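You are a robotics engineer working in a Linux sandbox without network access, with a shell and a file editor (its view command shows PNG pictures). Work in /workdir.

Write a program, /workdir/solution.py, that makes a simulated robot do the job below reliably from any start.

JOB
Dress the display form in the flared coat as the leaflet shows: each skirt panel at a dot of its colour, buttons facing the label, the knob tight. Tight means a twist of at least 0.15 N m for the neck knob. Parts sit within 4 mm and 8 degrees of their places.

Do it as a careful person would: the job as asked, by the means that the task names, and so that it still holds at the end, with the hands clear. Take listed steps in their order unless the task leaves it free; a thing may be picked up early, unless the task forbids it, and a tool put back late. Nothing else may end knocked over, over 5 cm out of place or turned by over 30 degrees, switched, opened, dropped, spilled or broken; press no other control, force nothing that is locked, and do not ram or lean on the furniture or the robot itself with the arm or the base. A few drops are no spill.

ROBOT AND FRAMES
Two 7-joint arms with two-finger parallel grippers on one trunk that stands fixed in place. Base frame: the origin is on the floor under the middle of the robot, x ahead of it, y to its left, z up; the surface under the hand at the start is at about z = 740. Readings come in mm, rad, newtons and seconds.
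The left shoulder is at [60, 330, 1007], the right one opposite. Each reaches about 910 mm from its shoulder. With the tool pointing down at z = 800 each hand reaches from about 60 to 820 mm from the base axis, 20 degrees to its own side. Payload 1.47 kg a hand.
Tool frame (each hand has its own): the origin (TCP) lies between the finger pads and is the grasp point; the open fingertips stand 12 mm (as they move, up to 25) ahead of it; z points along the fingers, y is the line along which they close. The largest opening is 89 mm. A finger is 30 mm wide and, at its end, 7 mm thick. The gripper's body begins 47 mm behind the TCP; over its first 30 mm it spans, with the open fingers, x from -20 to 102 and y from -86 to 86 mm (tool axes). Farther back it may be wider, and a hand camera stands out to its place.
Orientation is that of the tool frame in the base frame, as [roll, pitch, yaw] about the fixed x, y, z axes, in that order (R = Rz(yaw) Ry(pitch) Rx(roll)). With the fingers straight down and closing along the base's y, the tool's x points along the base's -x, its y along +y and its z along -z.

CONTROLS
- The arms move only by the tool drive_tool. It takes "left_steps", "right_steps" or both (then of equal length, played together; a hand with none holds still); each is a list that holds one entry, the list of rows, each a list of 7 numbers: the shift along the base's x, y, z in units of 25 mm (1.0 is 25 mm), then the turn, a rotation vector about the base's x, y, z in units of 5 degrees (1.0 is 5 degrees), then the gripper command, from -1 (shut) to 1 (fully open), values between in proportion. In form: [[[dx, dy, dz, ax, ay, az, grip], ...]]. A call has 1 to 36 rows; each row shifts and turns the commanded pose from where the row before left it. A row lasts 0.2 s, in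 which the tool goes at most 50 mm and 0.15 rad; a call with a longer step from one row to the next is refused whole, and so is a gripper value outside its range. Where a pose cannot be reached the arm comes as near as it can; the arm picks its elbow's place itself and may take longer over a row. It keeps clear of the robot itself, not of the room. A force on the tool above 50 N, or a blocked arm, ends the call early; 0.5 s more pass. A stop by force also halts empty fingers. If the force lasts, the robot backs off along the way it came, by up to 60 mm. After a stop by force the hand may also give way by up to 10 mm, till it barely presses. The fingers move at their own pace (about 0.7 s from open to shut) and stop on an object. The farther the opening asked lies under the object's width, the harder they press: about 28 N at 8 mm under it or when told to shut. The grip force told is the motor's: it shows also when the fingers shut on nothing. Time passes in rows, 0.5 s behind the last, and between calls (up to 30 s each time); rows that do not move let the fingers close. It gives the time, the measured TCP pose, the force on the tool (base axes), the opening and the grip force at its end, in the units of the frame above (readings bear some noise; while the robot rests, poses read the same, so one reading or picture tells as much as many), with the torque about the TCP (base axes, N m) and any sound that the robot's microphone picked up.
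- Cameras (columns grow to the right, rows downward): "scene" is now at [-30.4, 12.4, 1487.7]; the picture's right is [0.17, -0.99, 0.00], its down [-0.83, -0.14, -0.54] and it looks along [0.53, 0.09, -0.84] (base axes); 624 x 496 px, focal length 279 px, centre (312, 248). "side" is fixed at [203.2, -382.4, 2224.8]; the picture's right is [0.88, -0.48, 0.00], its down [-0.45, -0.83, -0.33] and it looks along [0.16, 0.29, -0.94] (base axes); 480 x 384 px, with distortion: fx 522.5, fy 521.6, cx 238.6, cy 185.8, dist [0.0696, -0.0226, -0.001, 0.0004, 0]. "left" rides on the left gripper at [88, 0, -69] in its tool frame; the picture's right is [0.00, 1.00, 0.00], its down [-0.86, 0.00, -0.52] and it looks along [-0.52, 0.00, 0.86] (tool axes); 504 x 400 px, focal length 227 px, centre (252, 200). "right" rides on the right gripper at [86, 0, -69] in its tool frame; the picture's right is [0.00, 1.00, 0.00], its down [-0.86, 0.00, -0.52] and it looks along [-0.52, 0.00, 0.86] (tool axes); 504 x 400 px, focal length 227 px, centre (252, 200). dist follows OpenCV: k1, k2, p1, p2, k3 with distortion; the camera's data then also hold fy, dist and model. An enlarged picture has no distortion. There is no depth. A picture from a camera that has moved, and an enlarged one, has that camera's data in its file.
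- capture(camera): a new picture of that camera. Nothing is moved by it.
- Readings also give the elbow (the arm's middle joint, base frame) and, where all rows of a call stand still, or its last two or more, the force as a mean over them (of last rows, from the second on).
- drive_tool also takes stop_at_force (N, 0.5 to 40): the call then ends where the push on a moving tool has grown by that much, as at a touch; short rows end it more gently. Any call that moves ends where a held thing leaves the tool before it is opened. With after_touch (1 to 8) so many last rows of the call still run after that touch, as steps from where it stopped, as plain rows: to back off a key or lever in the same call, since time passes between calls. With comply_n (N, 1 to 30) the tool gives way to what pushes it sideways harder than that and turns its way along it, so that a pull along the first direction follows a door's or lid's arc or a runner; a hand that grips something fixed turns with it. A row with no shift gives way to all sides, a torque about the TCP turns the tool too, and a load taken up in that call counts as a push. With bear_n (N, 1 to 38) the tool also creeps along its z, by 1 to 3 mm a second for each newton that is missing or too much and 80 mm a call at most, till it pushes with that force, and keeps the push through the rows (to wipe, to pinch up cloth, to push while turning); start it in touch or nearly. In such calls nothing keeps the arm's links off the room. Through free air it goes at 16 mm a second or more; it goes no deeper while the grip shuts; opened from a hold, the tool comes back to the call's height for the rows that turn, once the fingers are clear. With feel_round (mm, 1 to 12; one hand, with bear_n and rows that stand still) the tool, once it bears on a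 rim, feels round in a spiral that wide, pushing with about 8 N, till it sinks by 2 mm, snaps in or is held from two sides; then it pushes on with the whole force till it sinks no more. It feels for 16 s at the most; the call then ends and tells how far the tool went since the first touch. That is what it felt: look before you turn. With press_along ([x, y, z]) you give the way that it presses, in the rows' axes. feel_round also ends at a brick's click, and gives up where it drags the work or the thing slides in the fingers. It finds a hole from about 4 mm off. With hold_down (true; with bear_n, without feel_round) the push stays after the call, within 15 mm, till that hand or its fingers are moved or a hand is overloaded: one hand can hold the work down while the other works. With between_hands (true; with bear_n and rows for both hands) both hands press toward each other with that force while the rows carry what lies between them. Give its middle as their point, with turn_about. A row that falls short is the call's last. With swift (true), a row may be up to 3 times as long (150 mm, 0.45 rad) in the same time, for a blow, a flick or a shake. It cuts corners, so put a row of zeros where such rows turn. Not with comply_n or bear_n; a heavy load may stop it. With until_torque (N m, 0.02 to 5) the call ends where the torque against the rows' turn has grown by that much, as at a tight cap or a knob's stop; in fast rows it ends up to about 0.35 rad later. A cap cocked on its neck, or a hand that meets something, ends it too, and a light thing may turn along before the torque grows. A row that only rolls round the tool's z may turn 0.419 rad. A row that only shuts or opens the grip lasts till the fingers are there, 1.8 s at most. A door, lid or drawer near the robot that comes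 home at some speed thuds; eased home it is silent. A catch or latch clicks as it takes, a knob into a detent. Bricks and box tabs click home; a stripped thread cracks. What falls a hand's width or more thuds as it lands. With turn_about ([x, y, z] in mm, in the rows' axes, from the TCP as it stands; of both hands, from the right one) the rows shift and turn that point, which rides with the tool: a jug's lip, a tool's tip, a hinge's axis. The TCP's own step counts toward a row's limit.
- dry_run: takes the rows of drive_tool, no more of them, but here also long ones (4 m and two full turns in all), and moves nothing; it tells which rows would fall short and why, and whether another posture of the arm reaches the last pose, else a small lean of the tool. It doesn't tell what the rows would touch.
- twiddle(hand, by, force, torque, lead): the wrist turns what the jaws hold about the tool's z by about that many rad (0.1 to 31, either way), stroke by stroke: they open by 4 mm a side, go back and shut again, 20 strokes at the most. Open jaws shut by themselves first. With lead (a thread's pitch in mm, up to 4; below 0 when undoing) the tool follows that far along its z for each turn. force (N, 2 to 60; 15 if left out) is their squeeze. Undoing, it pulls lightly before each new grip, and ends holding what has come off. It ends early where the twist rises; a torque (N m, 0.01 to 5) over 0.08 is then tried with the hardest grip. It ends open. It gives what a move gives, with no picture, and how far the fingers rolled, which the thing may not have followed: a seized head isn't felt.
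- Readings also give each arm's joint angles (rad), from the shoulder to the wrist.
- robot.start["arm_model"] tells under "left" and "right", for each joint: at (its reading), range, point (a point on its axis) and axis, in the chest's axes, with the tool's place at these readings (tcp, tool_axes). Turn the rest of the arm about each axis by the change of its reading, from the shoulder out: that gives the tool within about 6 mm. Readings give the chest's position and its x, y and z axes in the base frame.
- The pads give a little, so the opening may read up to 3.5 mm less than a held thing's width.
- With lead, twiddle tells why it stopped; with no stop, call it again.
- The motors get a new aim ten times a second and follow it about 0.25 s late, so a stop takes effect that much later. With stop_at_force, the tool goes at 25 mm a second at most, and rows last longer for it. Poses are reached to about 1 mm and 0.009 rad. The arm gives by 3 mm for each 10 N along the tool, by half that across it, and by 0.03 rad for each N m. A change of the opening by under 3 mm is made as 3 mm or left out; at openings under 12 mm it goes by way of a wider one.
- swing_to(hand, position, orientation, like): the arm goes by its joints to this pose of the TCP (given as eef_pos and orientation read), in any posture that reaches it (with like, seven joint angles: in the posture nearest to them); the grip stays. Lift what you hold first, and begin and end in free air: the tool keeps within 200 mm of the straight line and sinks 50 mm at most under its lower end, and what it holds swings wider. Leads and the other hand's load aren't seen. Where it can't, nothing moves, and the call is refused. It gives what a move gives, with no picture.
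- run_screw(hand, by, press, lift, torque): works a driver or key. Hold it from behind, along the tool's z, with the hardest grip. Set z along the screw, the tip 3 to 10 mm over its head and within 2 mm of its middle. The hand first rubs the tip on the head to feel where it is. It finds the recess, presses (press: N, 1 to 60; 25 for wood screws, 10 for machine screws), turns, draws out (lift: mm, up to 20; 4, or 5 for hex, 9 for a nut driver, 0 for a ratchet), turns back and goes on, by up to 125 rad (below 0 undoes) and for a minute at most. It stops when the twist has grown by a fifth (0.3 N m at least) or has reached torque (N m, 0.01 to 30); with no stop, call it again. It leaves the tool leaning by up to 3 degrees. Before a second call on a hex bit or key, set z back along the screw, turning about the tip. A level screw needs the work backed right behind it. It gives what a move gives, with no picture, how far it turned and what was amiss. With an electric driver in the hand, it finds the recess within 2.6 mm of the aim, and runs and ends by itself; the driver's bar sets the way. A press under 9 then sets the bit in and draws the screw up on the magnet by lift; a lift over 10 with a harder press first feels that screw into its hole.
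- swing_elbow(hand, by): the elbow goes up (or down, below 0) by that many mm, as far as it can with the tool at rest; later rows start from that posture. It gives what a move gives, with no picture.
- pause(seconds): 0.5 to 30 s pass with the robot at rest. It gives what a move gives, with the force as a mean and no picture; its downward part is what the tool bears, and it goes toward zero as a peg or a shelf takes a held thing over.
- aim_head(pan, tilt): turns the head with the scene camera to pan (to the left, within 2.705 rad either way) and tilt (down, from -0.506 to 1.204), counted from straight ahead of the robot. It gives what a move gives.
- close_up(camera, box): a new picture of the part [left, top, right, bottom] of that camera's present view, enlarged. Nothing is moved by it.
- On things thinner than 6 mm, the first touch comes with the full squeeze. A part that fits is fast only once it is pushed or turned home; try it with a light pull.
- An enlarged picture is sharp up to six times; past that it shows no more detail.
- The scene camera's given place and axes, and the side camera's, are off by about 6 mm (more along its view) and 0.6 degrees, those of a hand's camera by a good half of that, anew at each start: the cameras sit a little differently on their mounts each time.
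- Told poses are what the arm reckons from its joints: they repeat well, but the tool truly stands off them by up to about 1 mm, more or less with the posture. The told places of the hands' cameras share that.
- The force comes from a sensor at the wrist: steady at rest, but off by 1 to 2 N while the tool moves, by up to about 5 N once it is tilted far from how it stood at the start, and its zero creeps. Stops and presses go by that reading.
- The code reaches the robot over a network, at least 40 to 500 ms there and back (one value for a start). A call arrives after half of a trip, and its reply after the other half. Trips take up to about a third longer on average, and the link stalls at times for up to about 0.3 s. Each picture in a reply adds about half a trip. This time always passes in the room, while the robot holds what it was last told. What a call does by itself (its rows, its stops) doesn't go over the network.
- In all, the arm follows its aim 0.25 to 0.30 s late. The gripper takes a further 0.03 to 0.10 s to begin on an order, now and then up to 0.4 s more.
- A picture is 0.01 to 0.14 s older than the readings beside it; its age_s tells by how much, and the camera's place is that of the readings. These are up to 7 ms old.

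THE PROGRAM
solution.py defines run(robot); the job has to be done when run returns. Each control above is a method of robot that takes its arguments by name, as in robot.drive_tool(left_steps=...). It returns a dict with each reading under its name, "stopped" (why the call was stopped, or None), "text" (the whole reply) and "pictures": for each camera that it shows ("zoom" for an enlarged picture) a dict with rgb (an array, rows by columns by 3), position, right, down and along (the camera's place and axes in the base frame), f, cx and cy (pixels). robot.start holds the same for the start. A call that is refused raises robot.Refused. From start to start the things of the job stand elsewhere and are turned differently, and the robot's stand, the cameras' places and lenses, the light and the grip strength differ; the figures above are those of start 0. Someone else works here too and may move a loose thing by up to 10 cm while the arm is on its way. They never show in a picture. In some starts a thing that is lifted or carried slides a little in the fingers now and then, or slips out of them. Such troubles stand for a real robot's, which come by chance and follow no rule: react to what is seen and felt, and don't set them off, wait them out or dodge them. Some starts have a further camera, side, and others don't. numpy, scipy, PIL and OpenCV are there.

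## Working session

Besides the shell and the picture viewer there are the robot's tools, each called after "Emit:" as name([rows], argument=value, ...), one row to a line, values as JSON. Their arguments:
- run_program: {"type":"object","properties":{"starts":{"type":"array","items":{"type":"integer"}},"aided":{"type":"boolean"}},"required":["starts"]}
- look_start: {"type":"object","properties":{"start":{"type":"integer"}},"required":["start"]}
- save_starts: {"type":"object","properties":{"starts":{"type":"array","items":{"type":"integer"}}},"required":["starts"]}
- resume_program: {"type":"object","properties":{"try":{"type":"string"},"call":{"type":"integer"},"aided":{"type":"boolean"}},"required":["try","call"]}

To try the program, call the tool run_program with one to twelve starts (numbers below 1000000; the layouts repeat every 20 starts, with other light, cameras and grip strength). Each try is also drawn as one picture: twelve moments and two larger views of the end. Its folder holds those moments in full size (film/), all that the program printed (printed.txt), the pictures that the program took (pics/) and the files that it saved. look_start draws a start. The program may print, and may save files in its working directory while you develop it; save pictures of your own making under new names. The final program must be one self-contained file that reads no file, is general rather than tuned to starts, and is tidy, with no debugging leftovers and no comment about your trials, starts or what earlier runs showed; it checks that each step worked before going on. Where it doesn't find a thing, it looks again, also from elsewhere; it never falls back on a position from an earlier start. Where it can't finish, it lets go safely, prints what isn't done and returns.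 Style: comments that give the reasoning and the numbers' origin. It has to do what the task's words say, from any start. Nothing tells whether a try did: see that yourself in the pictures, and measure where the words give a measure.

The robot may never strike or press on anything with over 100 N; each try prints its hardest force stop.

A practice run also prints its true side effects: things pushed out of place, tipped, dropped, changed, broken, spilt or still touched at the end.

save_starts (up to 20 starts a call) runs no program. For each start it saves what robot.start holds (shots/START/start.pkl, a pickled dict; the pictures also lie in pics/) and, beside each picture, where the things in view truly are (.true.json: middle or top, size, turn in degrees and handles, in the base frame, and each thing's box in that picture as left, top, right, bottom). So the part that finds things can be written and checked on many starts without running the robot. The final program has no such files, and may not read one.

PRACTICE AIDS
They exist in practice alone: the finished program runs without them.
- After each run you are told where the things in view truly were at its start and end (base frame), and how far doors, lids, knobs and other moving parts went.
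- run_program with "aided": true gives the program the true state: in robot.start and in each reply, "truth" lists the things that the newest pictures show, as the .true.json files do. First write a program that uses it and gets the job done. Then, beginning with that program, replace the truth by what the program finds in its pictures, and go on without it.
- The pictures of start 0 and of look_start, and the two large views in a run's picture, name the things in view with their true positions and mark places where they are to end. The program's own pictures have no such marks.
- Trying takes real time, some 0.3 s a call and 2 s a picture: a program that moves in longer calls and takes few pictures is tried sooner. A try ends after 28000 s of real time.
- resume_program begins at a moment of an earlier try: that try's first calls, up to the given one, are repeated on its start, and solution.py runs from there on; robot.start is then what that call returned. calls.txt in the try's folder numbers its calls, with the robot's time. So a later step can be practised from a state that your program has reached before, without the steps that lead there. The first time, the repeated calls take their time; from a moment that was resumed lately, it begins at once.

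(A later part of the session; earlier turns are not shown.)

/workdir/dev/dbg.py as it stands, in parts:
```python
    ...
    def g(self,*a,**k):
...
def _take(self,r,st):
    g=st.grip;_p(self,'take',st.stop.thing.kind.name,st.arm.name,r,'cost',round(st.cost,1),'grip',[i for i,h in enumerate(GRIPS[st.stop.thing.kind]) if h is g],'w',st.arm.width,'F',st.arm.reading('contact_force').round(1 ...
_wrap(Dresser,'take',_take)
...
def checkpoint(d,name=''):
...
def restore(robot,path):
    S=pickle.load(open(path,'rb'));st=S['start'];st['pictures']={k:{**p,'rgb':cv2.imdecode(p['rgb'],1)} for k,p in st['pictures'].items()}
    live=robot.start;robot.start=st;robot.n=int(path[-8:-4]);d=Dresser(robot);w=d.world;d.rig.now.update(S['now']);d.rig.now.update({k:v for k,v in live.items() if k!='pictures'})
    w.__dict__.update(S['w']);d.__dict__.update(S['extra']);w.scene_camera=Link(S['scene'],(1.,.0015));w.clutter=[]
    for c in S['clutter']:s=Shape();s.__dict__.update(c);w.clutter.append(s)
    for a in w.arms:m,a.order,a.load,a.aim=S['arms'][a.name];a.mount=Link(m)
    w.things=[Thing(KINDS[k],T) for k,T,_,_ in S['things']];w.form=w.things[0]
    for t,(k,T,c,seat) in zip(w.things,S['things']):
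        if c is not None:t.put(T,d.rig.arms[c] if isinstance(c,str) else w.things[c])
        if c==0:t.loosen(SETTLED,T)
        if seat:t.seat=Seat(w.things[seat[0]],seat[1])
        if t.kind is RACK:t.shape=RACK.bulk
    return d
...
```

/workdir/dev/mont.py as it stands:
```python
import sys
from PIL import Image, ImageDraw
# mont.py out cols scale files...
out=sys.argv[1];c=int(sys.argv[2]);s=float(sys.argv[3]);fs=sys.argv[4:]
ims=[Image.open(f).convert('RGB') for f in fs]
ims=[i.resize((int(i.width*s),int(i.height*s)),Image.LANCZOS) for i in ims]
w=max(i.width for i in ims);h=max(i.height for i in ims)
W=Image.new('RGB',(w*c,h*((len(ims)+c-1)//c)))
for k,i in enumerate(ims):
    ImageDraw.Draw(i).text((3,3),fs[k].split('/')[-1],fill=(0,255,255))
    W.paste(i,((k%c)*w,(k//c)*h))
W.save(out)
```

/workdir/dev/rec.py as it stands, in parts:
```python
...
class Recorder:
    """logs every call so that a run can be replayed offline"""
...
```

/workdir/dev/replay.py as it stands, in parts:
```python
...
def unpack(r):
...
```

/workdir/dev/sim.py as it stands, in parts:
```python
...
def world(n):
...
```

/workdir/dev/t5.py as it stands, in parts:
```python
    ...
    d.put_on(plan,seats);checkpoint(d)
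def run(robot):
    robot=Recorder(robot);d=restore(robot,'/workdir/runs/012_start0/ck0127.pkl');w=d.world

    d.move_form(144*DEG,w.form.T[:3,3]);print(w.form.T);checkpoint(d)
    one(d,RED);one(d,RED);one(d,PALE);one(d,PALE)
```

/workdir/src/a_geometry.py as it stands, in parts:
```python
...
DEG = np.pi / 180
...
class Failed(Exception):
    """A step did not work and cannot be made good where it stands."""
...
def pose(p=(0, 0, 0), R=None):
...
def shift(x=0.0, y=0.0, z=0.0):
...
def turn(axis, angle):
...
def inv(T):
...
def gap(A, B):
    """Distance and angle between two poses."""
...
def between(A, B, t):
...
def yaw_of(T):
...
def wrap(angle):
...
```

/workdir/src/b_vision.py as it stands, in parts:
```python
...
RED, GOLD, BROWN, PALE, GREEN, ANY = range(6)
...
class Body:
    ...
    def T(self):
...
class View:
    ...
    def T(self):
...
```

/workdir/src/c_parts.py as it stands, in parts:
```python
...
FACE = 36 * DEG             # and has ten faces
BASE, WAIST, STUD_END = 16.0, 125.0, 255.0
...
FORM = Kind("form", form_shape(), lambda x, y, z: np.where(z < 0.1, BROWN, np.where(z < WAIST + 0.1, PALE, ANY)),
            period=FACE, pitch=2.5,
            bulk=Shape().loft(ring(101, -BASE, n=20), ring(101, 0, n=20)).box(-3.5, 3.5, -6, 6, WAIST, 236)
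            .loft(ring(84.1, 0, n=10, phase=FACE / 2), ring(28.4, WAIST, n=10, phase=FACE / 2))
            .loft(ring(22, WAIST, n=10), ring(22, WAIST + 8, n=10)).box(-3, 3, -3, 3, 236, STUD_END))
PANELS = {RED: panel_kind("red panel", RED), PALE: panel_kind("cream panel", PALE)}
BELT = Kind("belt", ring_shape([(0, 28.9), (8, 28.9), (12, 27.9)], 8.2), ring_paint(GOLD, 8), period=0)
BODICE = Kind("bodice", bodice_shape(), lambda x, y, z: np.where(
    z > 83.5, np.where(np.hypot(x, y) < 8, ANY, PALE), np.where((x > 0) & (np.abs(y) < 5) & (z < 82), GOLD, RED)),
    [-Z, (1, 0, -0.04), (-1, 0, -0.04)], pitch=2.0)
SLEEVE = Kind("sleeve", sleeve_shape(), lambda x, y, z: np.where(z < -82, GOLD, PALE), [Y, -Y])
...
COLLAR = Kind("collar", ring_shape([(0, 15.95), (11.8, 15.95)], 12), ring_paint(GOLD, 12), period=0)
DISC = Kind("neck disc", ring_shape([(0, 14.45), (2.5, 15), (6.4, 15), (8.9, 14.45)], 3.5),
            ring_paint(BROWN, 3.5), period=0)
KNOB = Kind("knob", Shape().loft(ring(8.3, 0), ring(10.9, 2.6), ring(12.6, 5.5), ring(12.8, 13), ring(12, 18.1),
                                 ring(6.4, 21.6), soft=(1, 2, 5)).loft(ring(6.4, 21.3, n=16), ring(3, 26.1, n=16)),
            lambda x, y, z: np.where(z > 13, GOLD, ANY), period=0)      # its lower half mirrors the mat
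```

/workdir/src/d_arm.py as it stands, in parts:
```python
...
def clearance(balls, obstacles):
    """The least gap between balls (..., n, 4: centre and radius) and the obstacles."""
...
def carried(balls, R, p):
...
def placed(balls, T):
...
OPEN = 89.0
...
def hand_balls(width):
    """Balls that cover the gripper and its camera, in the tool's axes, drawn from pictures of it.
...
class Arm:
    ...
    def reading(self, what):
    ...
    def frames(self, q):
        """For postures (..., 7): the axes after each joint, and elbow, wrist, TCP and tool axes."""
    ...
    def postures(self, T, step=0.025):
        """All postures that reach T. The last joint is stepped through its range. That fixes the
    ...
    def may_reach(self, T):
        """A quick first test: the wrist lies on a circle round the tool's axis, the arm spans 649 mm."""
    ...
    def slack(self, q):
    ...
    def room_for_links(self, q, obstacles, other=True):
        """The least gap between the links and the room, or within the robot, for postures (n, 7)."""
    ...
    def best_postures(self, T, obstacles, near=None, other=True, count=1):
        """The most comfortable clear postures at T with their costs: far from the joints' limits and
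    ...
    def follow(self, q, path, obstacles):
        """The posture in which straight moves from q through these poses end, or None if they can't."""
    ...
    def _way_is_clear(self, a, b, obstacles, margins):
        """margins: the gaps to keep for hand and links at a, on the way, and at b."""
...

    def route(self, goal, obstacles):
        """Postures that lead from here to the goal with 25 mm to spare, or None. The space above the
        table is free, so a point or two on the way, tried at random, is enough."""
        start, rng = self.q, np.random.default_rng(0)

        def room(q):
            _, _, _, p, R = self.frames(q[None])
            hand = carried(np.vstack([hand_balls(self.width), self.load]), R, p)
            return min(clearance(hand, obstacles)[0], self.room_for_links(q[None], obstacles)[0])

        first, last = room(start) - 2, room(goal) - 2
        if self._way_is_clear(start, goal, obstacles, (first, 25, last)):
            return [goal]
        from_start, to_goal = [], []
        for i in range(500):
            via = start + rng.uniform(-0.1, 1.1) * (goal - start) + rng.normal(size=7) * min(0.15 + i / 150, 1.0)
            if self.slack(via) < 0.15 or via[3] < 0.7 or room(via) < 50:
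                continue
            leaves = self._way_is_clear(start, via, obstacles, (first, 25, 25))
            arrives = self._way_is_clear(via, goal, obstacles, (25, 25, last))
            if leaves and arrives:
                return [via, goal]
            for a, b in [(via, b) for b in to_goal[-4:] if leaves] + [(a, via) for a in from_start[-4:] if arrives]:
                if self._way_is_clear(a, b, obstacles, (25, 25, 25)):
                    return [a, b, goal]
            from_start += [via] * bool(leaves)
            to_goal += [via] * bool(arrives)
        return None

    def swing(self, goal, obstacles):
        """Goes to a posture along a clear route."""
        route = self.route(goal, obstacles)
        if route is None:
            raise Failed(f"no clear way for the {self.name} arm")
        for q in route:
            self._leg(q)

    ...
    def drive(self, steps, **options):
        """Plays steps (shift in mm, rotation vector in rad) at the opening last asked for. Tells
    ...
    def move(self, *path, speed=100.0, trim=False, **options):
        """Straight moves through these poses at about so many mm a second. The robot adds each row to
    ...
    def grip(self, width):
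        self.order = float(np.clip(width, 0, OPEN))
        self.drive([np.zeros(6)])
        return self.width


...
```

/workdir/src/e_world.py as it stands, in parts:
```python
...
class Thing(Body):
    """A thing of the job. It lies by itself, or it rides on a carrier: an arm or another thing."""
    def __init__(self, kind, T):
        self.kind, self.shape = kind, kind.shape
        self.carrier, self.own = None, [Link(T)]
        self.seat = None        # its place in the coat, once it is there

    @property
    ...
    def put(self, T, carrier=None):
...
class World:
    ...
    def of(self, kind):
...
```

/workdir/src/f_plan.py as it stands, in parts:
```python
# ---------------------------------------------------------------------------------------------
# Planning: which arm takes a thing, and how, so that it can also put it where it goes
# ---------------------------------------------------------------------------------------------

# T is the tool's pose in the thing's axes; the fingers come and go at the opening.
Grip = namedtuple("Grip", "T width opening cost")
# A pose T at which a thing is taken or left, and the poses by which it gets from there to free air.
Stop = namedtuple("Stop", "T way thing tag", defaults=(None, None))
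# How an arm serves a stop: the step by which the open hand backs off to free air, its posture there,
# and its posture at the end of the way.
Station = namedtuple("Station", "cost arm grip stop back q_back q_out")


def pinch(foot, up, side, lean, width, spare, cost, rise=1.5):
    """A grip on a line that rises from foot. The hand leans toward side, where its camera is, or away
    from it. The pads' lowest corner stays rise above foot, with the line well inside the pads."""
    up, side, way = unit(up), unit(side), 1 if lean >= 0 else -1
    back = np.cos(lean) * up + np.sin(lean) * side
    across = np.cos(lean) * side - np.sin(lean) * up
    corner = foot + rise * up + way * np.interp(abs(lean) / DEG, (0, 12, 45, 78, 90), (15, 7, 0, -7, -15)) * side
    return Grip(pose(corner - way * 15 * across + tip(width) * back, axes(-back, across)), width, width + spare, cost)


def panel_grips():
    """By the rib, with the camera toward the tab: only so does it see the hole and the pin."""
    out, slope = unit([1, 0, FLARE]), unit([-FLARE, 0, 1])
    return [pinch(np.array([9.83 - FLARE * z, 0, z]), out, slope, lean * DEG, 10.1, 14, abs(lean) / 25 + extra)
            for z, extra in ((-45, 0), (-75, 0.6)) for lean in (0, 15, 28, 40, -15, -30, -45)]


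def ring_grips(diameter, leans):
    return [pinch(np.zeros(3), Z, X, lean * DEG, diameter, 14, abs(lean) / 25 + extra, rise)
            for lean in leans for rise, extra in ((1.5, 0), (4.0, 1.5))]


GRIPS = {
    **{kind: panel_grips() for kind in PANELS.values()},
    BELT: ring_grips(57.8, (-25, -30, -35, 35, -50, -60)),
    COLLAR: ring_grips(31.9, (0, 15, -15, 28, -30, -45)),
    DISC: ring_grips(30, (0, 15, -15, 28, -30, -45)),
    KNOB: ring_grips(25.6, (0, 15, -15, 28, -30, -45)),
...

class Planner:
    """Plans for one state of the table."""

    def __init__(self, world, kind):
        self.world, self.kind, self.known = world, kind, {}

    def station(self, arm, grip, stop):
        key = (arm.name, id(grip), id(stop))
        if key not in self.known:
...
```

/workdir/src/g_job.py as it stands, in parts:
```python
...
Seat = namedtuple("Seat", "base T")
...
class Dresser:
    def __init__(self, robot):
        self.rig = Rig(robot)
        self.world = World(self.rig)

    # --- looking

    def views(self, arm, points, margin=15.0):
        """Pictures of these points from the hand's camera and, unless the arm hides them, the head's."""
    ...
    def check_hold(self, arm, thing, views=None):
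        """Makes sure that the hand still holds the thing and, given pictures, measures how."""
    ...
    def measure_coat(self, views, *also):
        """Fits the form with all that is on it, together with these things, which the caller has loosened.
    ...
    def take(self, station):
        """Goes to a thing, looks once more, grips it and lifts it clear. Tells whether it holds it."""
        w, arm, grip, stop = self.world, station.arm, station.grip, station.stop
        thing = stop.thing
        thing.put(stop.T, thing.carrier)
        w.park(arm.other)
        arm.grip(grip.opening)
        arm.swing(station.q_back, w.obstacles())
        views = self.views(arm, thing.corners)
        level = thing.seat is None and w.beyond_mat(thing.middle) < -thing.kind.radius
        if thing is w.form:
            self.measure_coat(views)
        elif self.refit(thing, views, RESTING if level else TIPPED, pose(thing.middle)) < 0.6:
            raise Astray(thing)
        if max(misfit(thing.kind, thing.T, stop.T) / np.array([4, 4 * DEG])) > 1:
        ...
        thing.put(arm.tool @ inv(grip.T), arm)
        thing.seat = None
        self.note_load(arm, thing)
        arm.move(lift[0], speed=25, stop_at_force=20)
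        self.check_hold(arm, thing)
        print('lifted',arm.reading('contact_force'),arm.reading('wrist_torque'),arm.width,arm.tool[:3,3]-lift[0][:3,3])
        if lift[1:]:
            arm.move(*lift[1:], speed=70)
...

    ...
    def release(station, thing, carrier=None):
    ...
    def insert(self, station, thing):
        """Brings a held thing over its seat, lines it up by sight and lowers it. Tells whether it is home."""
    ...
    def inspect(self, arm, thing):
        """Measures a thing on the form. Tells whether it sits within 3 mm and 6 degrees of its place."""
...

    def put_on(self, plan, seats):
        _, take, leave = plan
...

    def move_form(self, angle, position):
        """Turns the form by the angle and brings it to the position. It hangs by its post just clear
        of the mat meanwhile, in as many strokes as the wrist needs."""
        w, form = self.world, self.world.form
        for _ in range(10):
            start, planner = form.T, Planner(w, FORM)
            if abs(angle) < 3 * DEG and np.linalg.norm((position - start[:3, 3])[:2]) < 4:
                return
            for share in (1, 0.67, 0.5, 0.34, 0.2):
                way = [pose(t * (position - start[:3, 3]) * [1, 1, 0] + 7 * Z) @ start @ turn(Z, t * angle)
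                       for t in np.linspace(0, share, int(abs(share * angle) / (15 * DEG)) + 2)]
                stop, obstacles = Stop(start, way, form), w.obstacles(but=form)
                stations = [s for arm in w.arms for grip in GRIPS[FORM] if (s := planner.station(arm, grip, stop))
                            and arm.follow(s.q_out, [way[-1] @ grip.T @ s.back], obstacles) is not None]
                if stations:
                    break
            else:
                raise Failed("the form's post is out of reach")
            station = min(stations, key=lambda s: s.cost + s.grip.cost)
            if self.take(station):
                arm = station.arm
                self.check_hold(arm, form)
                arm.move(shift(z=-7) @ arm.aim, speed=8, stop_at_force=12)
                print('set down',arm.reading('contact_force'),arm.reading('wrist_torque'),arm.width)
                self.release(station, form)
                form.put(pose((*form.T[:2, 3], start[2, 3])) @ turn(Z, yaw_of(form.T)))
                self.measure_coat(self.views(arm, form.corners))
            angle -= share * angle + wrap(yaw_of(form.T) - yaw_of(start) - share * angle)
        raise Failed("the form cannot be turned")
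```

View /tmp/a.png

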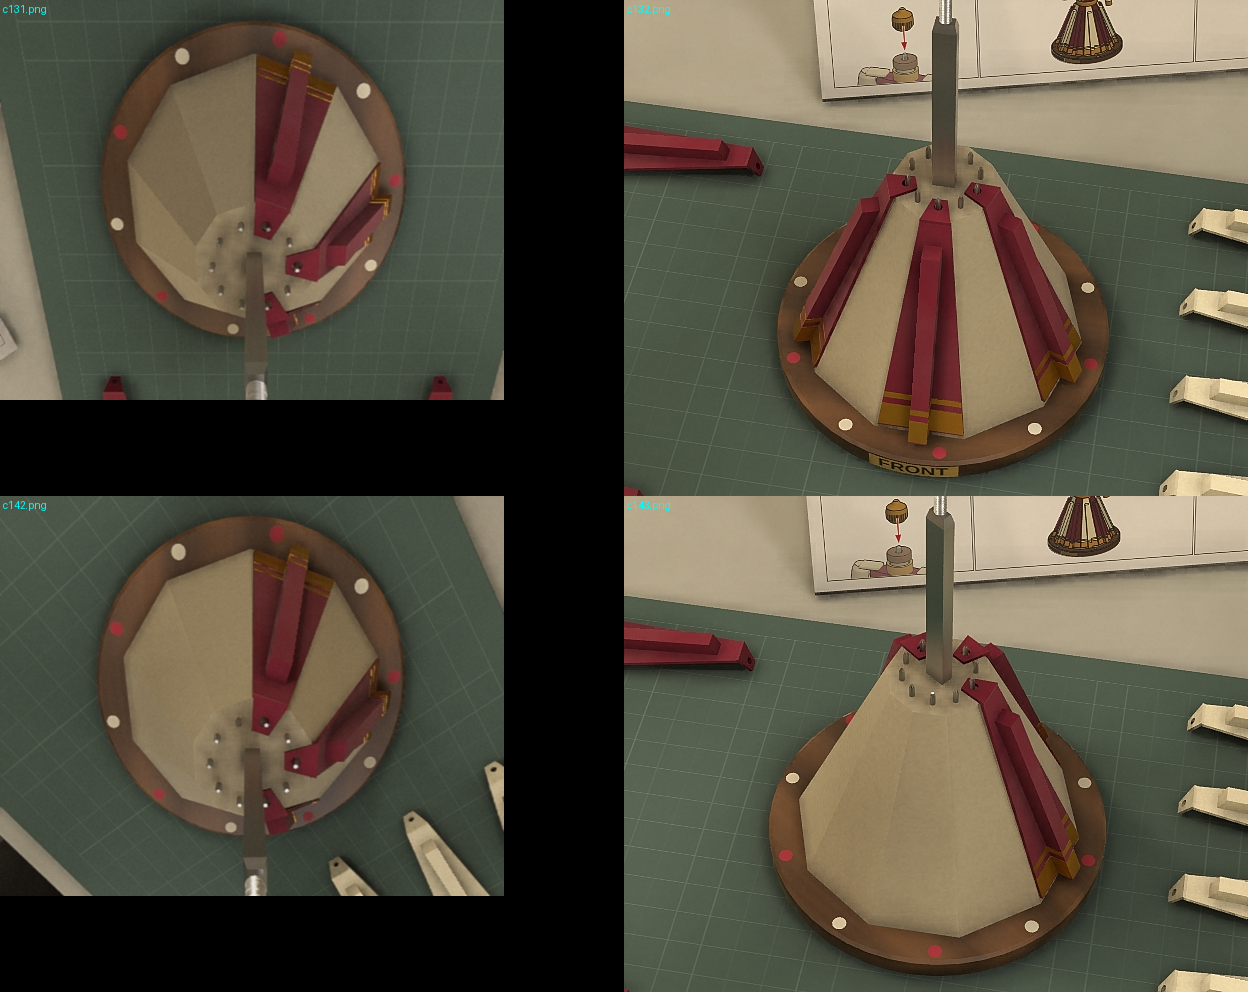

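```bash
cd /workdir; python - <<'E'
import re
p='src/d_arm.py';s=open(p).read()
old=s[s.index("    def route(self, goal, obstacles):"):s.index("    def swing(self, goal, obstacles):")]
new='''    def strays(self, *route):
        """How far the TCP leaves the box between the ends of a route of postures. What slips out of the
        hand should fall a short way, and onto the table, so this is kept small."""
        p = self.frames(np.vstack([np.linspace(a, b, 12) for a, b in zip(route, route[1:])]))[3]
        return np.linalg.norm(p - np.clip(p, np.minimum(p[0], p[-1]), np.maximum(p[0], p[-1])), axis=1).max()

    def route(self, goal, obstacles):
        """Postures that lead from here to the goal with 25 mm to spare, or None. The space above the
        table is free, so a point or two on the way, tried at random, is enough."""
        start, rng = self.q, np.random.default_rng(0)

        def room(q):
            _, _, _, p, R = self.frames(q[None])
            hand = carried(np.vstack([hand_balls(self.width), self.load]), R, p)
            return min(clearance(hand, obstacles)[0], self.room_for_links(q[None], obstacles)[0])

        first, last = room(start) - 2, room(goal) - 2
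        routes = [[goal]] if self._way_is_clear(start, goal, obstacles, (first, 25, last)) else []
        from_start, to_goal = [], []
        for i in range(500):
            best = min((self.strays(start, *route) for route in routes), default=np.inf)
            if routes and (not len(self.load) or best < 40 + i / 2):
                break
            via = start + rng.uniform(-0.1, 1.1) * (goal - start) + rng.normal(size=7) * min(0.15 + i / 250, 1.0)
            if self.slack(via) < 0.15 or via[3] < 0.7 or self.strays(start, via, goal) > best or room(via) < 35:
                continue
            leaves = self._way_is_clear(start, via, obstacles, (first, 25, 25))
            arrives = self._way_is_clear(via, goal, obstacles, (25, 25, last))
            if leaves and arrives:
                routes.append([via, goal])
            elif not routes:
                pairs = [(via, b) for b in to_goal[-4:] if leaves] + [(a, via) for a in from_start[-4:] if arrives]
                routes += [[a, b, goal] for a, b in pairs if self._way_is_clear(a, b, obstacles, (25, 25, 25))]
            from_start += [via] * bool(leaves)
            to_goal += [via] * bool(arrives)
        return min(routes, key=lambda route: self.strays(start, *route), default=None)

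'''
s=s.replace(old,new)
s=s.replace('''        """Goes to a posture along a clear route."""
        route''','''        """Goes to a posture along a clear route."""
        if np.abs(goal - self.q).max() < 0.01:
            return
        route''')
s=s.replace('''        self.order = float(np.clip(width, 0, OPEN))
        self.drive([np.zeros(6)])
        return self.width''','''        if width != self.order:
            self.order = float(np.clip(width, 0, OPEN))
            self.drive([np.zeros(6)])
        return self.width''')
open(p,'w').write(s)

p='src/f_plan.py';s=open(p).read()
old=s[s.index("class Planner:"):]
new='''def carry_cost(arm, a, b):
    return 0.12 * np.abs(b - a).sum() + max(0.0, arm.strays(a, b) - 40) / 50


class Planner:
    """Plans for one kind of thing and one state of the table."""

    def __init__(self, world, kind):
        self.world, self.kind, self.known = world, kind, {}

    def stations(self, arm, grip, stops):
        """The ways in which an arm can serve any of the stops with this grip."""
        for stop in stops:
            if (arm, id(grip), id(stop)) not in self.known:
                self.known[arm, id(grip), id(stop)] = list(self._stations(arm, grip, stop)), grip, stop
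        return [station for stop in stops for station in self.known[arm, id(grip), id(stop)][0]]

    def _stations(self, arm, grip, stop):
        tool = stop.T @ grip.T
        way = [T @ grip.T for T in stop.way]
        if not all(arm.may_reach(T) for T in (tool, way[-1])):
            return
        obstacles = self.world.obstacles(but=stop.thing)
        itself = [t.distance for t in self.world.things if t.carrier is stop.thing is not None]
        itself.append(Thing(self.kind, stop.T).distance)
        for back in (shift(z=-d) for d in (45, 70, 100)):
            if clearance(placed(hand_balls(grip.opening), tool @ back), obstacles + itself) > 18:
                break
        room = 500.0
        for width, path, things in ((grip.opening, [tool @ back], obstacles + itself), (grip.width, way, obstacles)):
            poses = np.array([tool] + [between(A, B, t) for A, B in zip([tool] + path, path)
                                       for t in np.linspace(1, 0, int(gap(A, B)[0] / 15) + 1, endpoint=False)])
            balls = placed(hand_balls(width), poses)
            # The fingers are placed to a millimetre; the rest of the hand is to keep 3 mm more.
            balls[..., 3] += 3 * (balls[..., 3] > 10)
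            room = min(room, clearance(balls, things).min())
            if room < 0.5:
                return
        for q, cost in arm.best_postures(tool, obstacles + itself, other=False, count=3):
            q_back = arm.follow(q, [tool @ back], obstacles)
            q_out = None if q_back is None else arm.follow(q, way, obstacles)
            if q_out is not None:
                yield Station(cost + max(0, 1.3 - room), arm, grip, stop, back, q_back, q_out)

    def delivery(self, arm, grip, targets):
        """The best station at which an arm can leave what it holds now, or None."""
        return min(self.stations(arm, grip, targets), default=None,
                   key=lambda station: station.cost + carry_cost(arm, arm.q, station.q_out))

    def transfer(self, sources, targets, grips):
        """The cheapest way to take the thing at one of the sources and leave it at one of the targets."""
        best = None
        for grip in sorted(grips, key=lambda g: g.cost):
            if best and best.cost < grip.cost + 2:
                break
            for arm in self.world.arms:
                for leave in self.stations(arm, grip, targets):
                    for take in self.stations(arm, grip, sources):
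                        cost = grip.cost + take.cost + leave.cost
                        if best is None or cost < best.cost:
                            cost += carry_cost(arm, take.q_out, leave.q_out)
                            best = Transfer(cost, take, leave) if best is None or cost < best.cost else best
        return best
'''
s=s.replace(old,new)
s=s.replace('''q_back q_out")
''','''q_back q_out")
Transfer = namedtuple("Transfer", "cost take leave")
''')
open(p,'w').write(s)

p='src/g_job.py';s=open(p).read()
s=s.replace("        print('lifted',arm.reading('contact_force'),arm.reading('wrist_torque'),arm.width,arm.tool[:3,3]-lift[0][:3,3])\n","")
s=s[:s.index("    def put_on(self, plan, seats):")]
s+='''    def move_form(self, angle, position):
        """Turns the form by the angle and brings it to the position. It weighs 1.3 kg, and hangs by its
        post just clear of the mat meanwhile, in as many strokes as the wrist needs."""
        w, form = self.world, self.world.form
        for _ in range(8):
            start, planner = form.T, Planner(w, FORM)
            if abs(angle) < 3 * DEG and np.linalg.norm((position - start[:3, 3])[:2]) < 4:
                return
            for share in (1, 0.67, 0.5, 0.34, 0.2):
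                way = [pose(t * (position - start[:3, 3]) * [1, 1, 0] + 4 * Z) @ start @ turn(Z, t * angle)
                       for t in np.linspace(0, share, int(abs(share * angle) / (15 * DEG)) + 2)]
                stops, obstacles = [Stop(start, way, form)], w.obstacles(but=form)
                stations = [s for arm in w.arms for grip in self.grips(FORM) for s in planner.stations(arm, grip, stops)
                            if arm.follow(s.q_out, [way[-1] @ grip.T @ s.back], obstacles) is not None]
                if stations:
                    break
            else:
                raise Failed("the form's post is out of reach")
            station = min(stations, key=lambda s: s.cost + s.grip.cost)
            if self.take(station):
                arm = station.arm
                arm.move(shift(z=start[2, 3] - form.T[2, 3] - 2.5) @ arm.tool, speed=8, stop_at_force=15)
                self.release(station, form)
                form.put(pose((*form.T[:2, 3], start[2, 3])) @ turn(Z, yaw_of(form.T)))
                self.measure_coat(self.views(arm, form.corners))
            angle -= share * angle + wrap(yaw_of(form.T) - yaw_of(start) - share * angle)
        raise Failed("the form cannot be turned")
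'''
open(p,'w').write(s)
open('src/h_job.py','w').write('''# ---------------------------------------------------------------------------------------------
# The job
# ---------------------------------------------------------------------------------------------

class Job(Dresser):
    def grips(self, kind):
        """A grip that has failed is tried less readily."""
        return [grip._replace(cost=grip.cost + 1.5 * self.missed.count(id(grip.T))) for grip in GRIPS[kind]]

    def free(self, kind):
        """The seats for this kind that nothing sits in yet."""
        taken = [t.seat for t in self.world.of(kind) if t.sits]
        return [seat for seat in self.seats(kind) if not any(np.allclose(seat.T[:3, 3], s.T[:3, 3]) for s in taken)]

    def seats(self, kind):
        w = self.world
        form, bodice = w.form, w.of(BODICE)[0]
        if kind in PANELS.values():
            return [Seat(form, turn(Z, k * FACE) @ shift(19.5, 0, WAIST)) for k in w.faces[kind.main]]
        if kind is SLEEVE:
            return [Seat(bodice, turn(Z, side * np.pi / 2) @ shift(30, 0, 82.8)) for side in (1, -1)]
        return [{BELT: Seat(form, shift(z=127)), BODICE: Seat(form, shift(z=139)), COLLAR: Seat(bodice, shift(z=82.8)),
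                 DISC: Seat(form, shift(z=238.8)), KNOB: Seat(form, shift(z=247.7))}[kind]]

    def best_turn(self, kind):
        """The turn of the form that brings most of the open faces within reach, this kind's first."""
        w, form = self.world, self.world.form
        start, options = form.T, []
        form.put(self.home)
        planner = Planner(w, kind)
        stops = [self.targets(kind, [Seat(form, turn(Z, k * FACE) @ shift(19.5, 0, WAIST))]) for k in range(10)]
        costs = [min((s.cost + grip.cost for arm in w.arms for grip in GRIPS[kind] for s in planner.stations(arm, grip, face)),
                     default=30) for face in stops]
        form.put(start)
        now = round(wrap(yaw_of(start) - yaw_of(self.home)) / FACE)
        for k in range(-4, 6):
            def open_costs(kinds):
                return [costs[(round(yaw_of(seat.T) / FACE) + k) % 10] for c in kinds for seat in self.free(c)]

            angle = wrap(yaw_of(self.home) + k * FACE - yaw_of(start))
            if k != now and min(open_costs([kind])) < 30:
                options.append((sum(open_costs([kind])) + 0.3 * sum(open_costs(PANELS.values())) + abs(angle) + 12 * (k != 0), angle))
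        if not options:
            raise Failed("the form is out of reach")
        return min(options)[1]

    def advance(self, kind):
        """Does the next thing that brings a part of this kind nearer to its seat."""
        w, planner = self.world, Planner(self.world, kind)
        targets = self.targets(kind, self.free(kind))
        for thing in w.of(kind):
            if thing.carrier in w.arms:
                arm = thing.carrier
                self.check_hold(arm, thing, self.views(arm, thing.corners))
                station = planner.delivery(arm, self.grip._replace(T=inv(thing.T) @ arm.tool), targets)
                if station is None:
                    raise Failed("no station")
                if self.insert(station, thing):
                    thing.seat = station.stop.tag
                    self.release(station, thing, w.form)
                    thing.sits = self.inspect(arm, thing)
                return
        sources = [stop for thing in w.of(kind) if not thing.sits for stop in self.sources(thing)]
        plan = planner.transfer(sources, targets, self.grips(kind))
        if kind in PANELS.values() and (plan is None or plan.leave.cost + plan.leave.grip.cost > 8):
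            return self.move_form(self.best_turn(kind), self.home[:3, 3])
        if plan is None:
            raise Failed("no plan")
        self.take(plan.take)

    def fill(self, kind):
        for _ in range(2 * len(self.seats(kind)) + 20):
            if not self.free(kind):
                return
            self.advance(kind)
        raise Failed(f"the {kind.name} does not go on")
''')
p='src/g_job.py';s=open(p).read()
s=s.replace('''        self.world = World(self.rig)
''','''        self.world = World(self.rig)
        self.grip, self.missed = None, []       # the grip in use, and those that have failed
''')
s=s.replace('''            arm.grip(grip.opening)
            arm.move(tool @ station.back)
            return False
''','''            self.missed.append(id(grip.T))
            arm.grip(grip.opening)
            arm.move(tool @ station.back)
            return False
''')
s=s.replace("        thing.seat = None\n","        self.grip, thing.seat = grip, None\n")
open(p,'w').write(s)
p='src/e_world.py';s=open(p).read()
s=s.replace("        self.seat = None        # its place in the coat, once it is there\n","        self.seat, self.sits = None, False      # the seat that it was left in, and whether it sits well\n")
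open(p,'w').write(s)
p='dev/dbg.py';s=open(p).read()
s=s.replace("if h is g]","if h.T is g.T]").replace("d=Dresser(robot)","d=Job(robot)").replace("if seat:t.seat=Seat(w.things[seat[0]],seat[1])","if seat:t.seat=Seat(w.things[seat[0]],seat[1]);t.sits=True")
s+='''
_adv=Job.advance
def advance(self,kind):
    t=_time.time();_adv(self,kind)
    if not any(len(a.load) for a in self.world.arms):checkpoint(self,kind.name)
Job.advance=advance
_sw=Arm.swing
def swing(self,goal,obs):
    q=self.q;_sw(self,goal,obs)
    if len(self.load):print('   carried: strays(direct)',round(self.strays(q,goal)),'dq',np.abs(goal-q).sum().round(1))
Arm.swing=swing
'''
open(p,'w').write(s)
open('dev/t6.py','w').write('''def run(robot):
    robot=Recorder(robot);d=restore(robot,'/workdir/runs/014_start0/ck0243.pkl');w=d.world
    d.home=pose(w.form.T[:3,3])@turn(Z,np.pi)
    d.fill(PANELS[PALE]);d.move_form(wrap(yaw_of(d.home)-yaw_of(w.form.T)),d.home[:3,3])
    for k in (BELT,BODICE):d.fill(k)
''')
E
dev/mk.sh abcdefgh dev/rec.py dev/dbg.py dev/t6.py; python -c "import solution"
```

```text
(no output)
```

Emit:
resume_program(try="runs/014_start0", call=243)

```text
start 0: the program crashed; ended at 451 s after 71 calls; force stops 0; side effects: none; picture: runs/015_start0/film.png
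truly, at the start (base frame, mm): skirt panel middle [358.0, 323.0, 755.0], turned 180.0 degrees; skirt panel middle [424.0, 323.0, 755.0], turned 180.0 degrees; skirt panel middle [490.0, 323.0, 755.0], turned 180.0 degrees; skirt panel middle [556.0, 323.0, 755.0], turned 180.0 degrees; skirt panel middle [622.0, 323.0, 755.0], turned 180.0 degrees; skirt panel middle [358.0, -103.0, 755.0], turned 0.0 degrees; skirt panel middle [424.0, -103.0, 755.0], turned 0.0 degrees; skirt panel middle [490.0, -103.0, 755.0], turned 0.0 degrees; skirt panel middle [556.0, -103.0, 755.0], turned 0.0 degrees; skirt panel middle [622.0, -103.0, 755.0], turned 0.0 degrees; coat sleeve middle [570.0, 507.0, 816.0], turned 90.0 degrees; coat sleeve middle [570.0, 443.0, 816.0], turned -90.0 degrees; waist belt middle [320.0, -313.0, 754.0], turned -35.0 degrees; coat bodice middle [337.0, 472.0, 799.0], turned 92.0 degrees; stand collar middle [644.0, -308.0, 755.0], turned -28.0 degrees; neck disc middle [530.0, -305.0, 753.0], turned -5.0 degrees
truly, at the end (base frame, mm): skirt panel middle [494.0, 159.0, 830.0], turned -162.0 degrees; skirt panel middle [553.0, 141.0, 831.0], turned 126.0 degrees; skirt panel middle [495.0, 60.0, 830.0], turned -18.0 degrees; skirt panel middle [554.0, 80.0, 830.0], turned 54.0 degrees; skirt panel middle [457.0, 109.0, 837.0], turned -90.0 degrees; skirt panel middle [469.0, 141.0, 830.0], turned -126.0 degrees; skirt panel middle [526.0, 160.0, 830.0], turned 162.0 degrees; skirt panel middle [469.0, 79.0, 830.0], turned -54.0 degrees; skirt panel middle [556.0, -103.0, 755.0], turned 0.0 degrees; skirt panel middle [527.0, 60.0, 830.0], turned 18.0 degrees; coat sleeve middle [570.0, 506.0, 815.0], turned 90.0 degrees; coat sleeve middle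 [570.0, 443.0, 815.0], turned -90.0 degrees; waist belt middle [320.0, -313.0, 754.0], turned -35.0 degrees; coat bodice middle [337.0, 472.0, 799.0], turned 92.0 degrees; stand collar middle [644.0, -308.0, 755.0], turned -28.0 degrees; neck disc middle [530.0, -305.0, 753.0], turned -5.0 degrees
w 10.1
[271 390s] refit cream panel 0.94 2 moved [ 1.4 -0.1 -0.5  0.1  2.8 -0.2]
[271 390s] INSPECT cream panel True [ 0.3 -0.2 -0.3  0.2  0.1 -0.3] form [510.5 110.7 764.8] -35.6
[271 390s] checkpoint cream panel 211
[280 406s] refit cream panel 0.83 2 moved [0.5 0.6 1.  0.2 0.7 0.3]
[284 414s] take cream panel left True cost 0.0 grip [0] w 10.1 F [-0.4 -0.6 -0.6]
[286 414s] refit cream panel 0.88 2 moved [ 0.4 -0.2 -0.2 -0.1  0.1 -0.1]
   carried: strays(direct) 51 dq 11.7
[297 435s] refit cream panel 0.89 2 moved [ 0.1  0.1 -0.1  0.4 -0.2 -0.4]
[297 435s]   sight [22.  -0.4 31.   0.7 -2.9 -0.2] F [ 0.5 -0.6 -0.3] w 10.1
[300 438s] refit cream panel 0.86 2 moved [ 0.4  0.1  0.6 -0.1  0.1 -0. ]
[300 438s]   sight [-0.3 -0.1 12.   0.3 -2.6 -0.1] F [ 0.4 -0.9  0.2] w 10.1
[303 442s] refit cream panel 0.75 2 moved [ 0.5  0.1  0.5 -0.   0.1 -0.1]
[303 442s]   sight [-0.4 -0.4  1.7  0.3 -2.5 -0.1] F [ 1.1 -0.2  0.8] w 10.1
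[307 446s] refit cream panel 0.93 2 moved [ 0.5  0.2 -1.5 -0.4  2.4 -0. ]
[307 446s] INSPECT cream panel True [-0.1  0.1 -0.3 -0.1 -0.2  0.1] form [511.2 109.9 764.7] -35.9
[307 446s] checkpoint cream panel 279
Traceback (most recent call last):
  File "solution.py", line 1939, in run
    d.fill(PANELS[PALE]);d.move_form(wrap(yaw_of(d.home)-yaw_of(w.form.T)),d.home[:3,3])
    ~~~~~~^^^^^^^^^^^^^^
  File "solution.py", line 1844, in fill
    self.advance(kind)
    ~~~~~~~~~~~~^^^^^^
  File "solution.py", line 1928, in advance
    t=_time.time();_adv(self,kind)
                   ~~~~^^^^^^^^^^^
  File "solution.py", line 1835, in advance
    return self.move_form(self.best_turn(kind), self.home[:3, 3])
           ~~~~~~~~~~~~~~^^^^^^^^^^^^^^^^^^^^^^^^^^^^^^^^^^^^^^^^
  File "solution.py", line 1760, in move_form
    if self.take(station):
       ~~~~~~~~~^^^^^^^^^
  File "solution.py", line 1881, in g
    r=f(self,*a,**k);after(self,r,*a,**k);return r
  File "solution.py", line 1651, in take
    arm.swing(station.q_back, w.obstacles())
    ~~~~~~~~~^^^^^^^^^^^^^^^^^^^^^^^^^^^^^^^
  File "solution.py", line 1933, in swing
    q=self.q;_sw(self,goal,obs)
             ~~~^^^^^^^^^^^^^^^
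  File "solution.py", line 937, in swing
    raise Failed(f"no clear way for the {self.name} arm")
<run_path>.Failed: no clear way for the left arm
```

```bash
cd /workdir; head -30 runs/015_start0/printed.txt; ls runs/015_start0; python dev/show.py 015_start0 244 320 243 2>&1 | cut -c1-200
```

```text
[251 368s] refit cream panel 0.85 2 moved [0.3 0.7 0.4 0.4 0.6 0.5]
[255 376s] take cream panel right True cost 0.0 grip [0] w 10.1 F [-0.4  0.6  0.2]
[257 376s] refit cream panel 0.91 2 moved [-0.3 -0.1 -0.4 -0.1 -0.2  0. ]
   carried: strays(direct) 6 dq 3.0
[261 380s] refit cream panel 0.88 2 moved [ 0.3 -0.1  0.1  0.2  0.2 -0. ]
[261 380s]   sight [21.4  0.7 32.2 -0.  -2.4 -0.2] F [0.1 0.3 1.1] w 10.1
[264 382s] refit cream panel 0.83 2 moved [ 0.3 -0.   0.4 -0.1  0.  -0.1]
[264 382s]   sight [ 0.4 -0.1 12.  -0.  -2.6 -0.2] F [-0.1  0.   0.9] w 10.1
[267 386s] refit cream panel 0.79 2 moved [ 0.2  0.   0.4 -0.   0.1 -0.1]
[267 386s]   sight [-0.6 -0.2  0.9  0.1 -2.6  0.1] F [0.3 0.  0.8] w 10.1
[271 390s] refit cream panel 0.94 2 moved [ 1.4 -0.1 -0.5  0.1  2.8 -0.2]
[271 390s] INSPECT cream panel True [ 0.3 -0.2 -0.3  0.2  0.1 -0.3] form [510.5 110.7 764.8] -35.6
[271 390s] checkpoint cream panel 211
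[280 406s] refit cream panel 0.83 2 moved [0.5 0.6 1.  0.2 0.7 0.3]
[284 414s] take cream panel left True cost 0.0 grip [0] w 10.1 F [-0.4 -0.6 -0.6]
[286 414s] refit cream panel 0.88 2 moved [ 0.4 -0.2 -0.2 -0.1  0.1 -0.1]
   carried: strays(direct) 51 dq 11.7
[297 435s] refit cream panel 0.89 2 moved [ 0.1  0.1 -0.1  0.4 -0.2 -0.4]
[297 435s]   sight [22.  -0.4 31.   0.7 -2.9 -0.2] F [ 0.5 -0.6 -0.3] w 10.1
[300 438s] refit cream panel 0.86 2 moved [ 0.4  0.1  0.6 -0.1  0.1 -0. ]
[300 438s]   sight [-0.3 -0.1 12.   0.3 -2.6 -0.1] F [ 0.4 -0.9  0.2] w 10.1
[303 442s] refit cream panel 0.75 2 moved [ 0.5  0.1  0.5 -0.   0.1 -0.1]
[303 442s]   sight [-0.4 -0.4  1.7  0.3 -2.5 -0.1] F [ 1.1 -0.2  0.8] w 10.1
[307 446s] refit cream panel 0.93 2 moved [ 0.5  0.2 -1.5 -0.4  2.4 -0. ]
[307 446s] INSPECT cream panel True [-0.1  0.1 -0.3 -0.1 -0.2  0.1] form [511.2 109.9 764.7] -35.9
[307 446s] checkpoint cream panel 279
Traceback (most recent call last):
calls.txt
ck0271.pkl
ck0307.pkl
film
film.png
log.pkl
o0251_refit.jpg
o0261_sight.jpg
o0264_sight.jpg
o0267_sight.jpg
o0271_inspect.jpg
o0280_refit.jpg
o0297_sight.jpg
o0300_sight.jpg
o0303_sight.jpg
o0307_inspect.jpg
pics
printed.txt
solution.py
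244 swing_to left 1 [0 0 0] 44.5 -> [436.7  27.7 953.7] F [ 0.8 -1.4 -0.1] T [0.1  0.   0.22] w 23.9 0.1 
245 swing_to left 1 [0 0 0] 44.5 -> [ 397.1  216.1 1318.7] F [ 0.2 -0.6  0.1] T [0.08 0.01 0.08] w 23.9 0.1 
246 swing_to left 1 [0 0 0] 44.5 -> [ 199.5  699.6 1149.6] F [ 0.1 -0.7 -0.4] T [0.12 0.01 0.01] w 23.9 0.0 
247 drive_tool right 1 [0. 0. 0.] 24.1 -> [ 199.9 -700.2 1149.9] F [-0.8  0.5  0.4] T [-0.06 -0.1   0.  ] w 24.9 0.1 
248 swing_to right 1 [0 0 0] 44.5 -> [ 534.  -431.  1183.7] F [-0.8  0.4  0.6] T [-0.02 -0.09  0.04] w 24.9 0.1 
249 swing_to right 1 [0 0 0] 44.5 -> [619.9 -93.9 829.2] F [-0.7  0.5  0.5] T [-0.08 -0.08  0.  ] w 24.9 0.1 
250 close_up right
251 close_up scene
252 drive_tool right 2 [  1.54   2.05 -30.09] 24.1 -> [621.9 -92.2 799.6] F [-0.2  0.2  0.5] T [-0.04 -0.01  0.  ] w 24.9 0.0 
253 drive_tool right 8 [ -0.06   1.32 -14.94] 24.1 -> [621.6 -90.  784. ] F [-0.4  0.3  0.8] T [-0.04 -0.04  0.  ] w 24.9 0.1 
254 drive_tool right 1 [0. 0. 0.] 1.1 -> [621.7 -90.1 784.2] F [-0.5  0.7  0.6] T [-0.09 -0.04 -0.01] w 10.1 28.0 
255 drive_tool right 10 [ 0.14  0.65 45.  ] 1.1 -> [621.2 -90.  829.1] F [-0.4  0.6  0.2] T [-0.09 -0.04 -0.01] w 10.1 27.9 
256 close_up right
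257 close_up scene
258 swing_to right 1 [0 0 0] 44.5 -> [662.9 -93.8 917.8] F [0.4 0.2 0.9] T [-0.13  0.12  0.05] w 10.1 27.7 
259 swing_to right 1 [0 0 0] 44.5 -> [541.5  19.5 889.9] F [0.1 0.3 1.1] T [-0.19  0.05  0.09] w 10.1 28.1 
260 close_up right
261 close_up scene
262 drive_tool right 3 [ -7.18  20.45 -19.89] 1.1 -> [533.6  39.6 869.8] F [-0.1  0.   0.9] T [-0.14  0.06  0.06] w 10.1 27.8 
263 close_up right
264 close_up scene
265 drive_tool right 11 [ -0.58   0.43 -11.3 ] 1.1 -> [533.9  40.4 858.5] F [0.3 0.  0.8] T [-0.15  0.08  0.1 ] w 10.1 27.2 
266 close_up right
267 close_up scene
268 drive_tool right 1 [0. 0. 0.] 24.1 -> [533.9  40.3 858.7] F [ 0.2 -0.1  0.8] T [-0.13  0.07  0.08] w 23.9 0.0 
269 drive_tool right 5 [ 12.9  -38.57  19.26] 24.1 -> [546.7   1.1 878. ] F [0.3 0.2 0.5] T [-0.12  0.1   0.11] w 23.9 0.0 
270 close_up right
271 close_up scene
272 swing_to right 1 [0 0 0] 44.5 -> [ 554.8 -259.3  822.9] F [-0.3 -0.2  0.6] T [-0.07  0.03  0.  ] w 23.9 0.1 
273 swing_to right 1 [0 0 0] 44.5 -> [ 469.  -484.   898.8] F [0.1 0.5 0.3] T [-0.11  0.06  0.06] w 23.9 0.1 
274 swing_to right 1 [0 0 0] 44.5 -> [ 200.1 -699.9 1150.4] F [-1.1  0.5  0.4] T [-0.07 -0.15 -0.01] w 23.9 0.1 
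275 swing_to left 1 [0 0 0] 44.5 -> [ 594.8  383.2 1336.7] F [ 0.1 -0.8 -0.3] T [ 0.1  -0.03  0.1 ] w 23.9 0.0 
276 swing_to left 1 [0 0 0] 44.5 -> [ 585.8   59.  1083.8] F [-0.1 -1.9 -0.9] T [ 0.22 -0.05  0.12] w 23.9 0.1 
277 swing_to left 1 [0 0 0] 44.5 -> [ 346.8 -133.9  853.3] F [-0.6 -0.7 -0.4] T [ 0.1  -0.09  0.  ] w 23.9 0.1 
278 swing_to left 1 [0 0 0] 44.5 -> [356.8 -94.5 828.7] F [-0.5 -1.  -0.1] T [ 0.14 -0.09  0.  ] w 23.9 0.1 
279 close_up left
280 close_up scene
281 drive_tool left 2 [  1.21   2.44 -29.72] 24.1 -> [357.9 -92.1 799.5] F [-0.2 -1.  -0.1] T [ 0.14 -0.04  0.  ] w 23.9 0.1 
282 drive_tool left 8 [  0.01   1.35 -14.94] 24.1 -> [357.8 -90.3 784.2] F [ 0.1 -0.7  0. ] T [0.11 0.01 0.01] w 23.9 0.1 
283 drive_tool left 1 [0. 0. 0.] 1.1 -> [357.8 -90.3 784.2] F [ 0.3 -0.6  0.1] T [0.09 0.02 0.02] w 10.1 28.0 
284 drive_tool left 9 [-0.31  0.17 44.83] 1.1 -> [358.4 -90.7 829.4] F [-0.4 -0.6 -0.6] T [ 0.1  -0.07  0.  ] w 10.1 28.2 
285 close_up left
286 close_up scene
287 swing_to left 1 [0 0 0] 44.5 -> [ 552.2  100.  1184.4] F [-0.1 -1.  -0.2] T [ 0.06 -0.03  0.16] w 10.1 28.2 
288 swing_to left 1 [0 0 0] 44.5 -> [ 496.5  316.1 1316.5] F [ 0.2 -0.8 -0.2] T [ 0.01 -0.03  0.17] w 10.1 28.6 
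289 swing_to left 1 [0 0 0] 44.5 -> [ 415.5  410.5 1348. ] F [ 0.3 -1.4 -0.2] T [ 0.   -0.05  0.24] w 10.1 28.0 
290 swing_to left 1 [0 0 0] 44.5 -> [ 311.6  477.8 1349. ] F [ 0.5 -1.1 -0.1] T [ 0.   -0.04  0.22] w 10.1 27.8 
291 swing_to left 1 [0 0 0] 44.5 -> [ 424.9  424.5 1202. ] F [ 0.7 -1.  -0.4] T [ 0.05 -0.05  0.21] w 10.1 28.1 
292 swing_to left 1 [0 0 0] 44.5 -> [ 470.2  341.3 1059.4] F [ 0.3 -0.3  0.3] T [0.02 0.04 0.07] w 10.1 27.6 
293 swing_to left 1 [0 0 0] 44.5 -> [464.2 249.9 950.8] F [ 0.4 -1.1 -0.3] T [ 0.07 -0.01  0.17] w 10.1 27.9 
294 swing_to left 1 [0 0 0] 44.5 -> [449.3 205.5 914.2] F [ 0.6 -0.8  0. ] T [0.06 0.05 0.11] w 10.1 28.2 
295 drive_tool left 3 [-17.55 -39.64 -24.05] 1.1 -> [433.1 166.  889.7] F [ 0.5 -0.6 -0.3] T [0.   0.   0.07] w 10.1 27.8 
296 close_up left
297 close_up scene
298 drive_tool left 4 [ 18.37 -13.37 -19.62] 1.1 -> [451.1 152.8 870.2] F [ 0.4 -0.9  0.2] T [0.06 0.05 0.11] w 10.1 27.7 
299 close_up left
300 close_up scene
301 drive_tool left 11 [ -0.1    0.03 -11.43] 1.1 -> [451.5 152.8 859.8] F [ 1.1 -0.2  0.8] T [-0.03  0.    0.07] w 10.1 28.8 
302 close_up left
303 close_up scene
304 drive_tool left 1 [0. 0. 0.] 24.1 -> [451.  153.1 859.5] F [ 0.6 -0.7 -0.1] T [0.02 0.03 0.07] w 23.9 0.1 
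305 drive_tool left 5 [-33.22  23.46  19.26] 24.1 -> [418.2 176.9 879. ] F [ 0.8 -0.7  0. ] T [0.03 0.04 0.05] w 23.9 0.1 
306 close_up left
307 close_up scene
308 drive_tool left 1 [0. 0. 0.] 25.0 -> [418.4 176.5 879. ] F [ 0.8 -0.9 -0.3] T [0.02 0.01 0.07] w 23.9 0.2 
```

View /workdir/runs/015_start0/film.png

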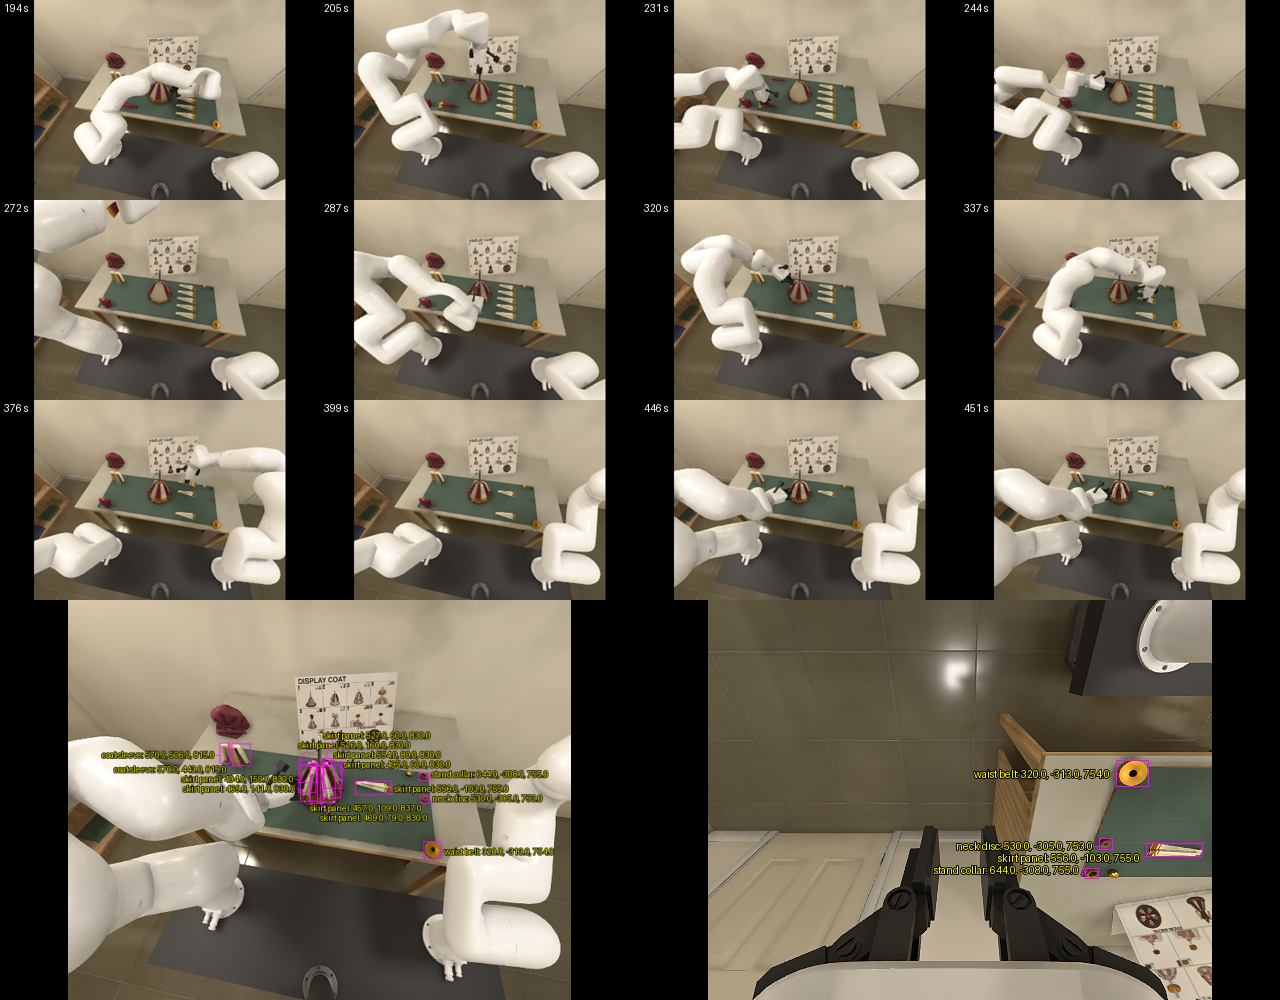

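```bash
cd /workdir; python dev/mont.py /tmp/a.png 2 1.25 /tmp/c271.png /tmp/c297.png /tmp/c303.png /tmp/c307.png
```

```text
(no output)
```

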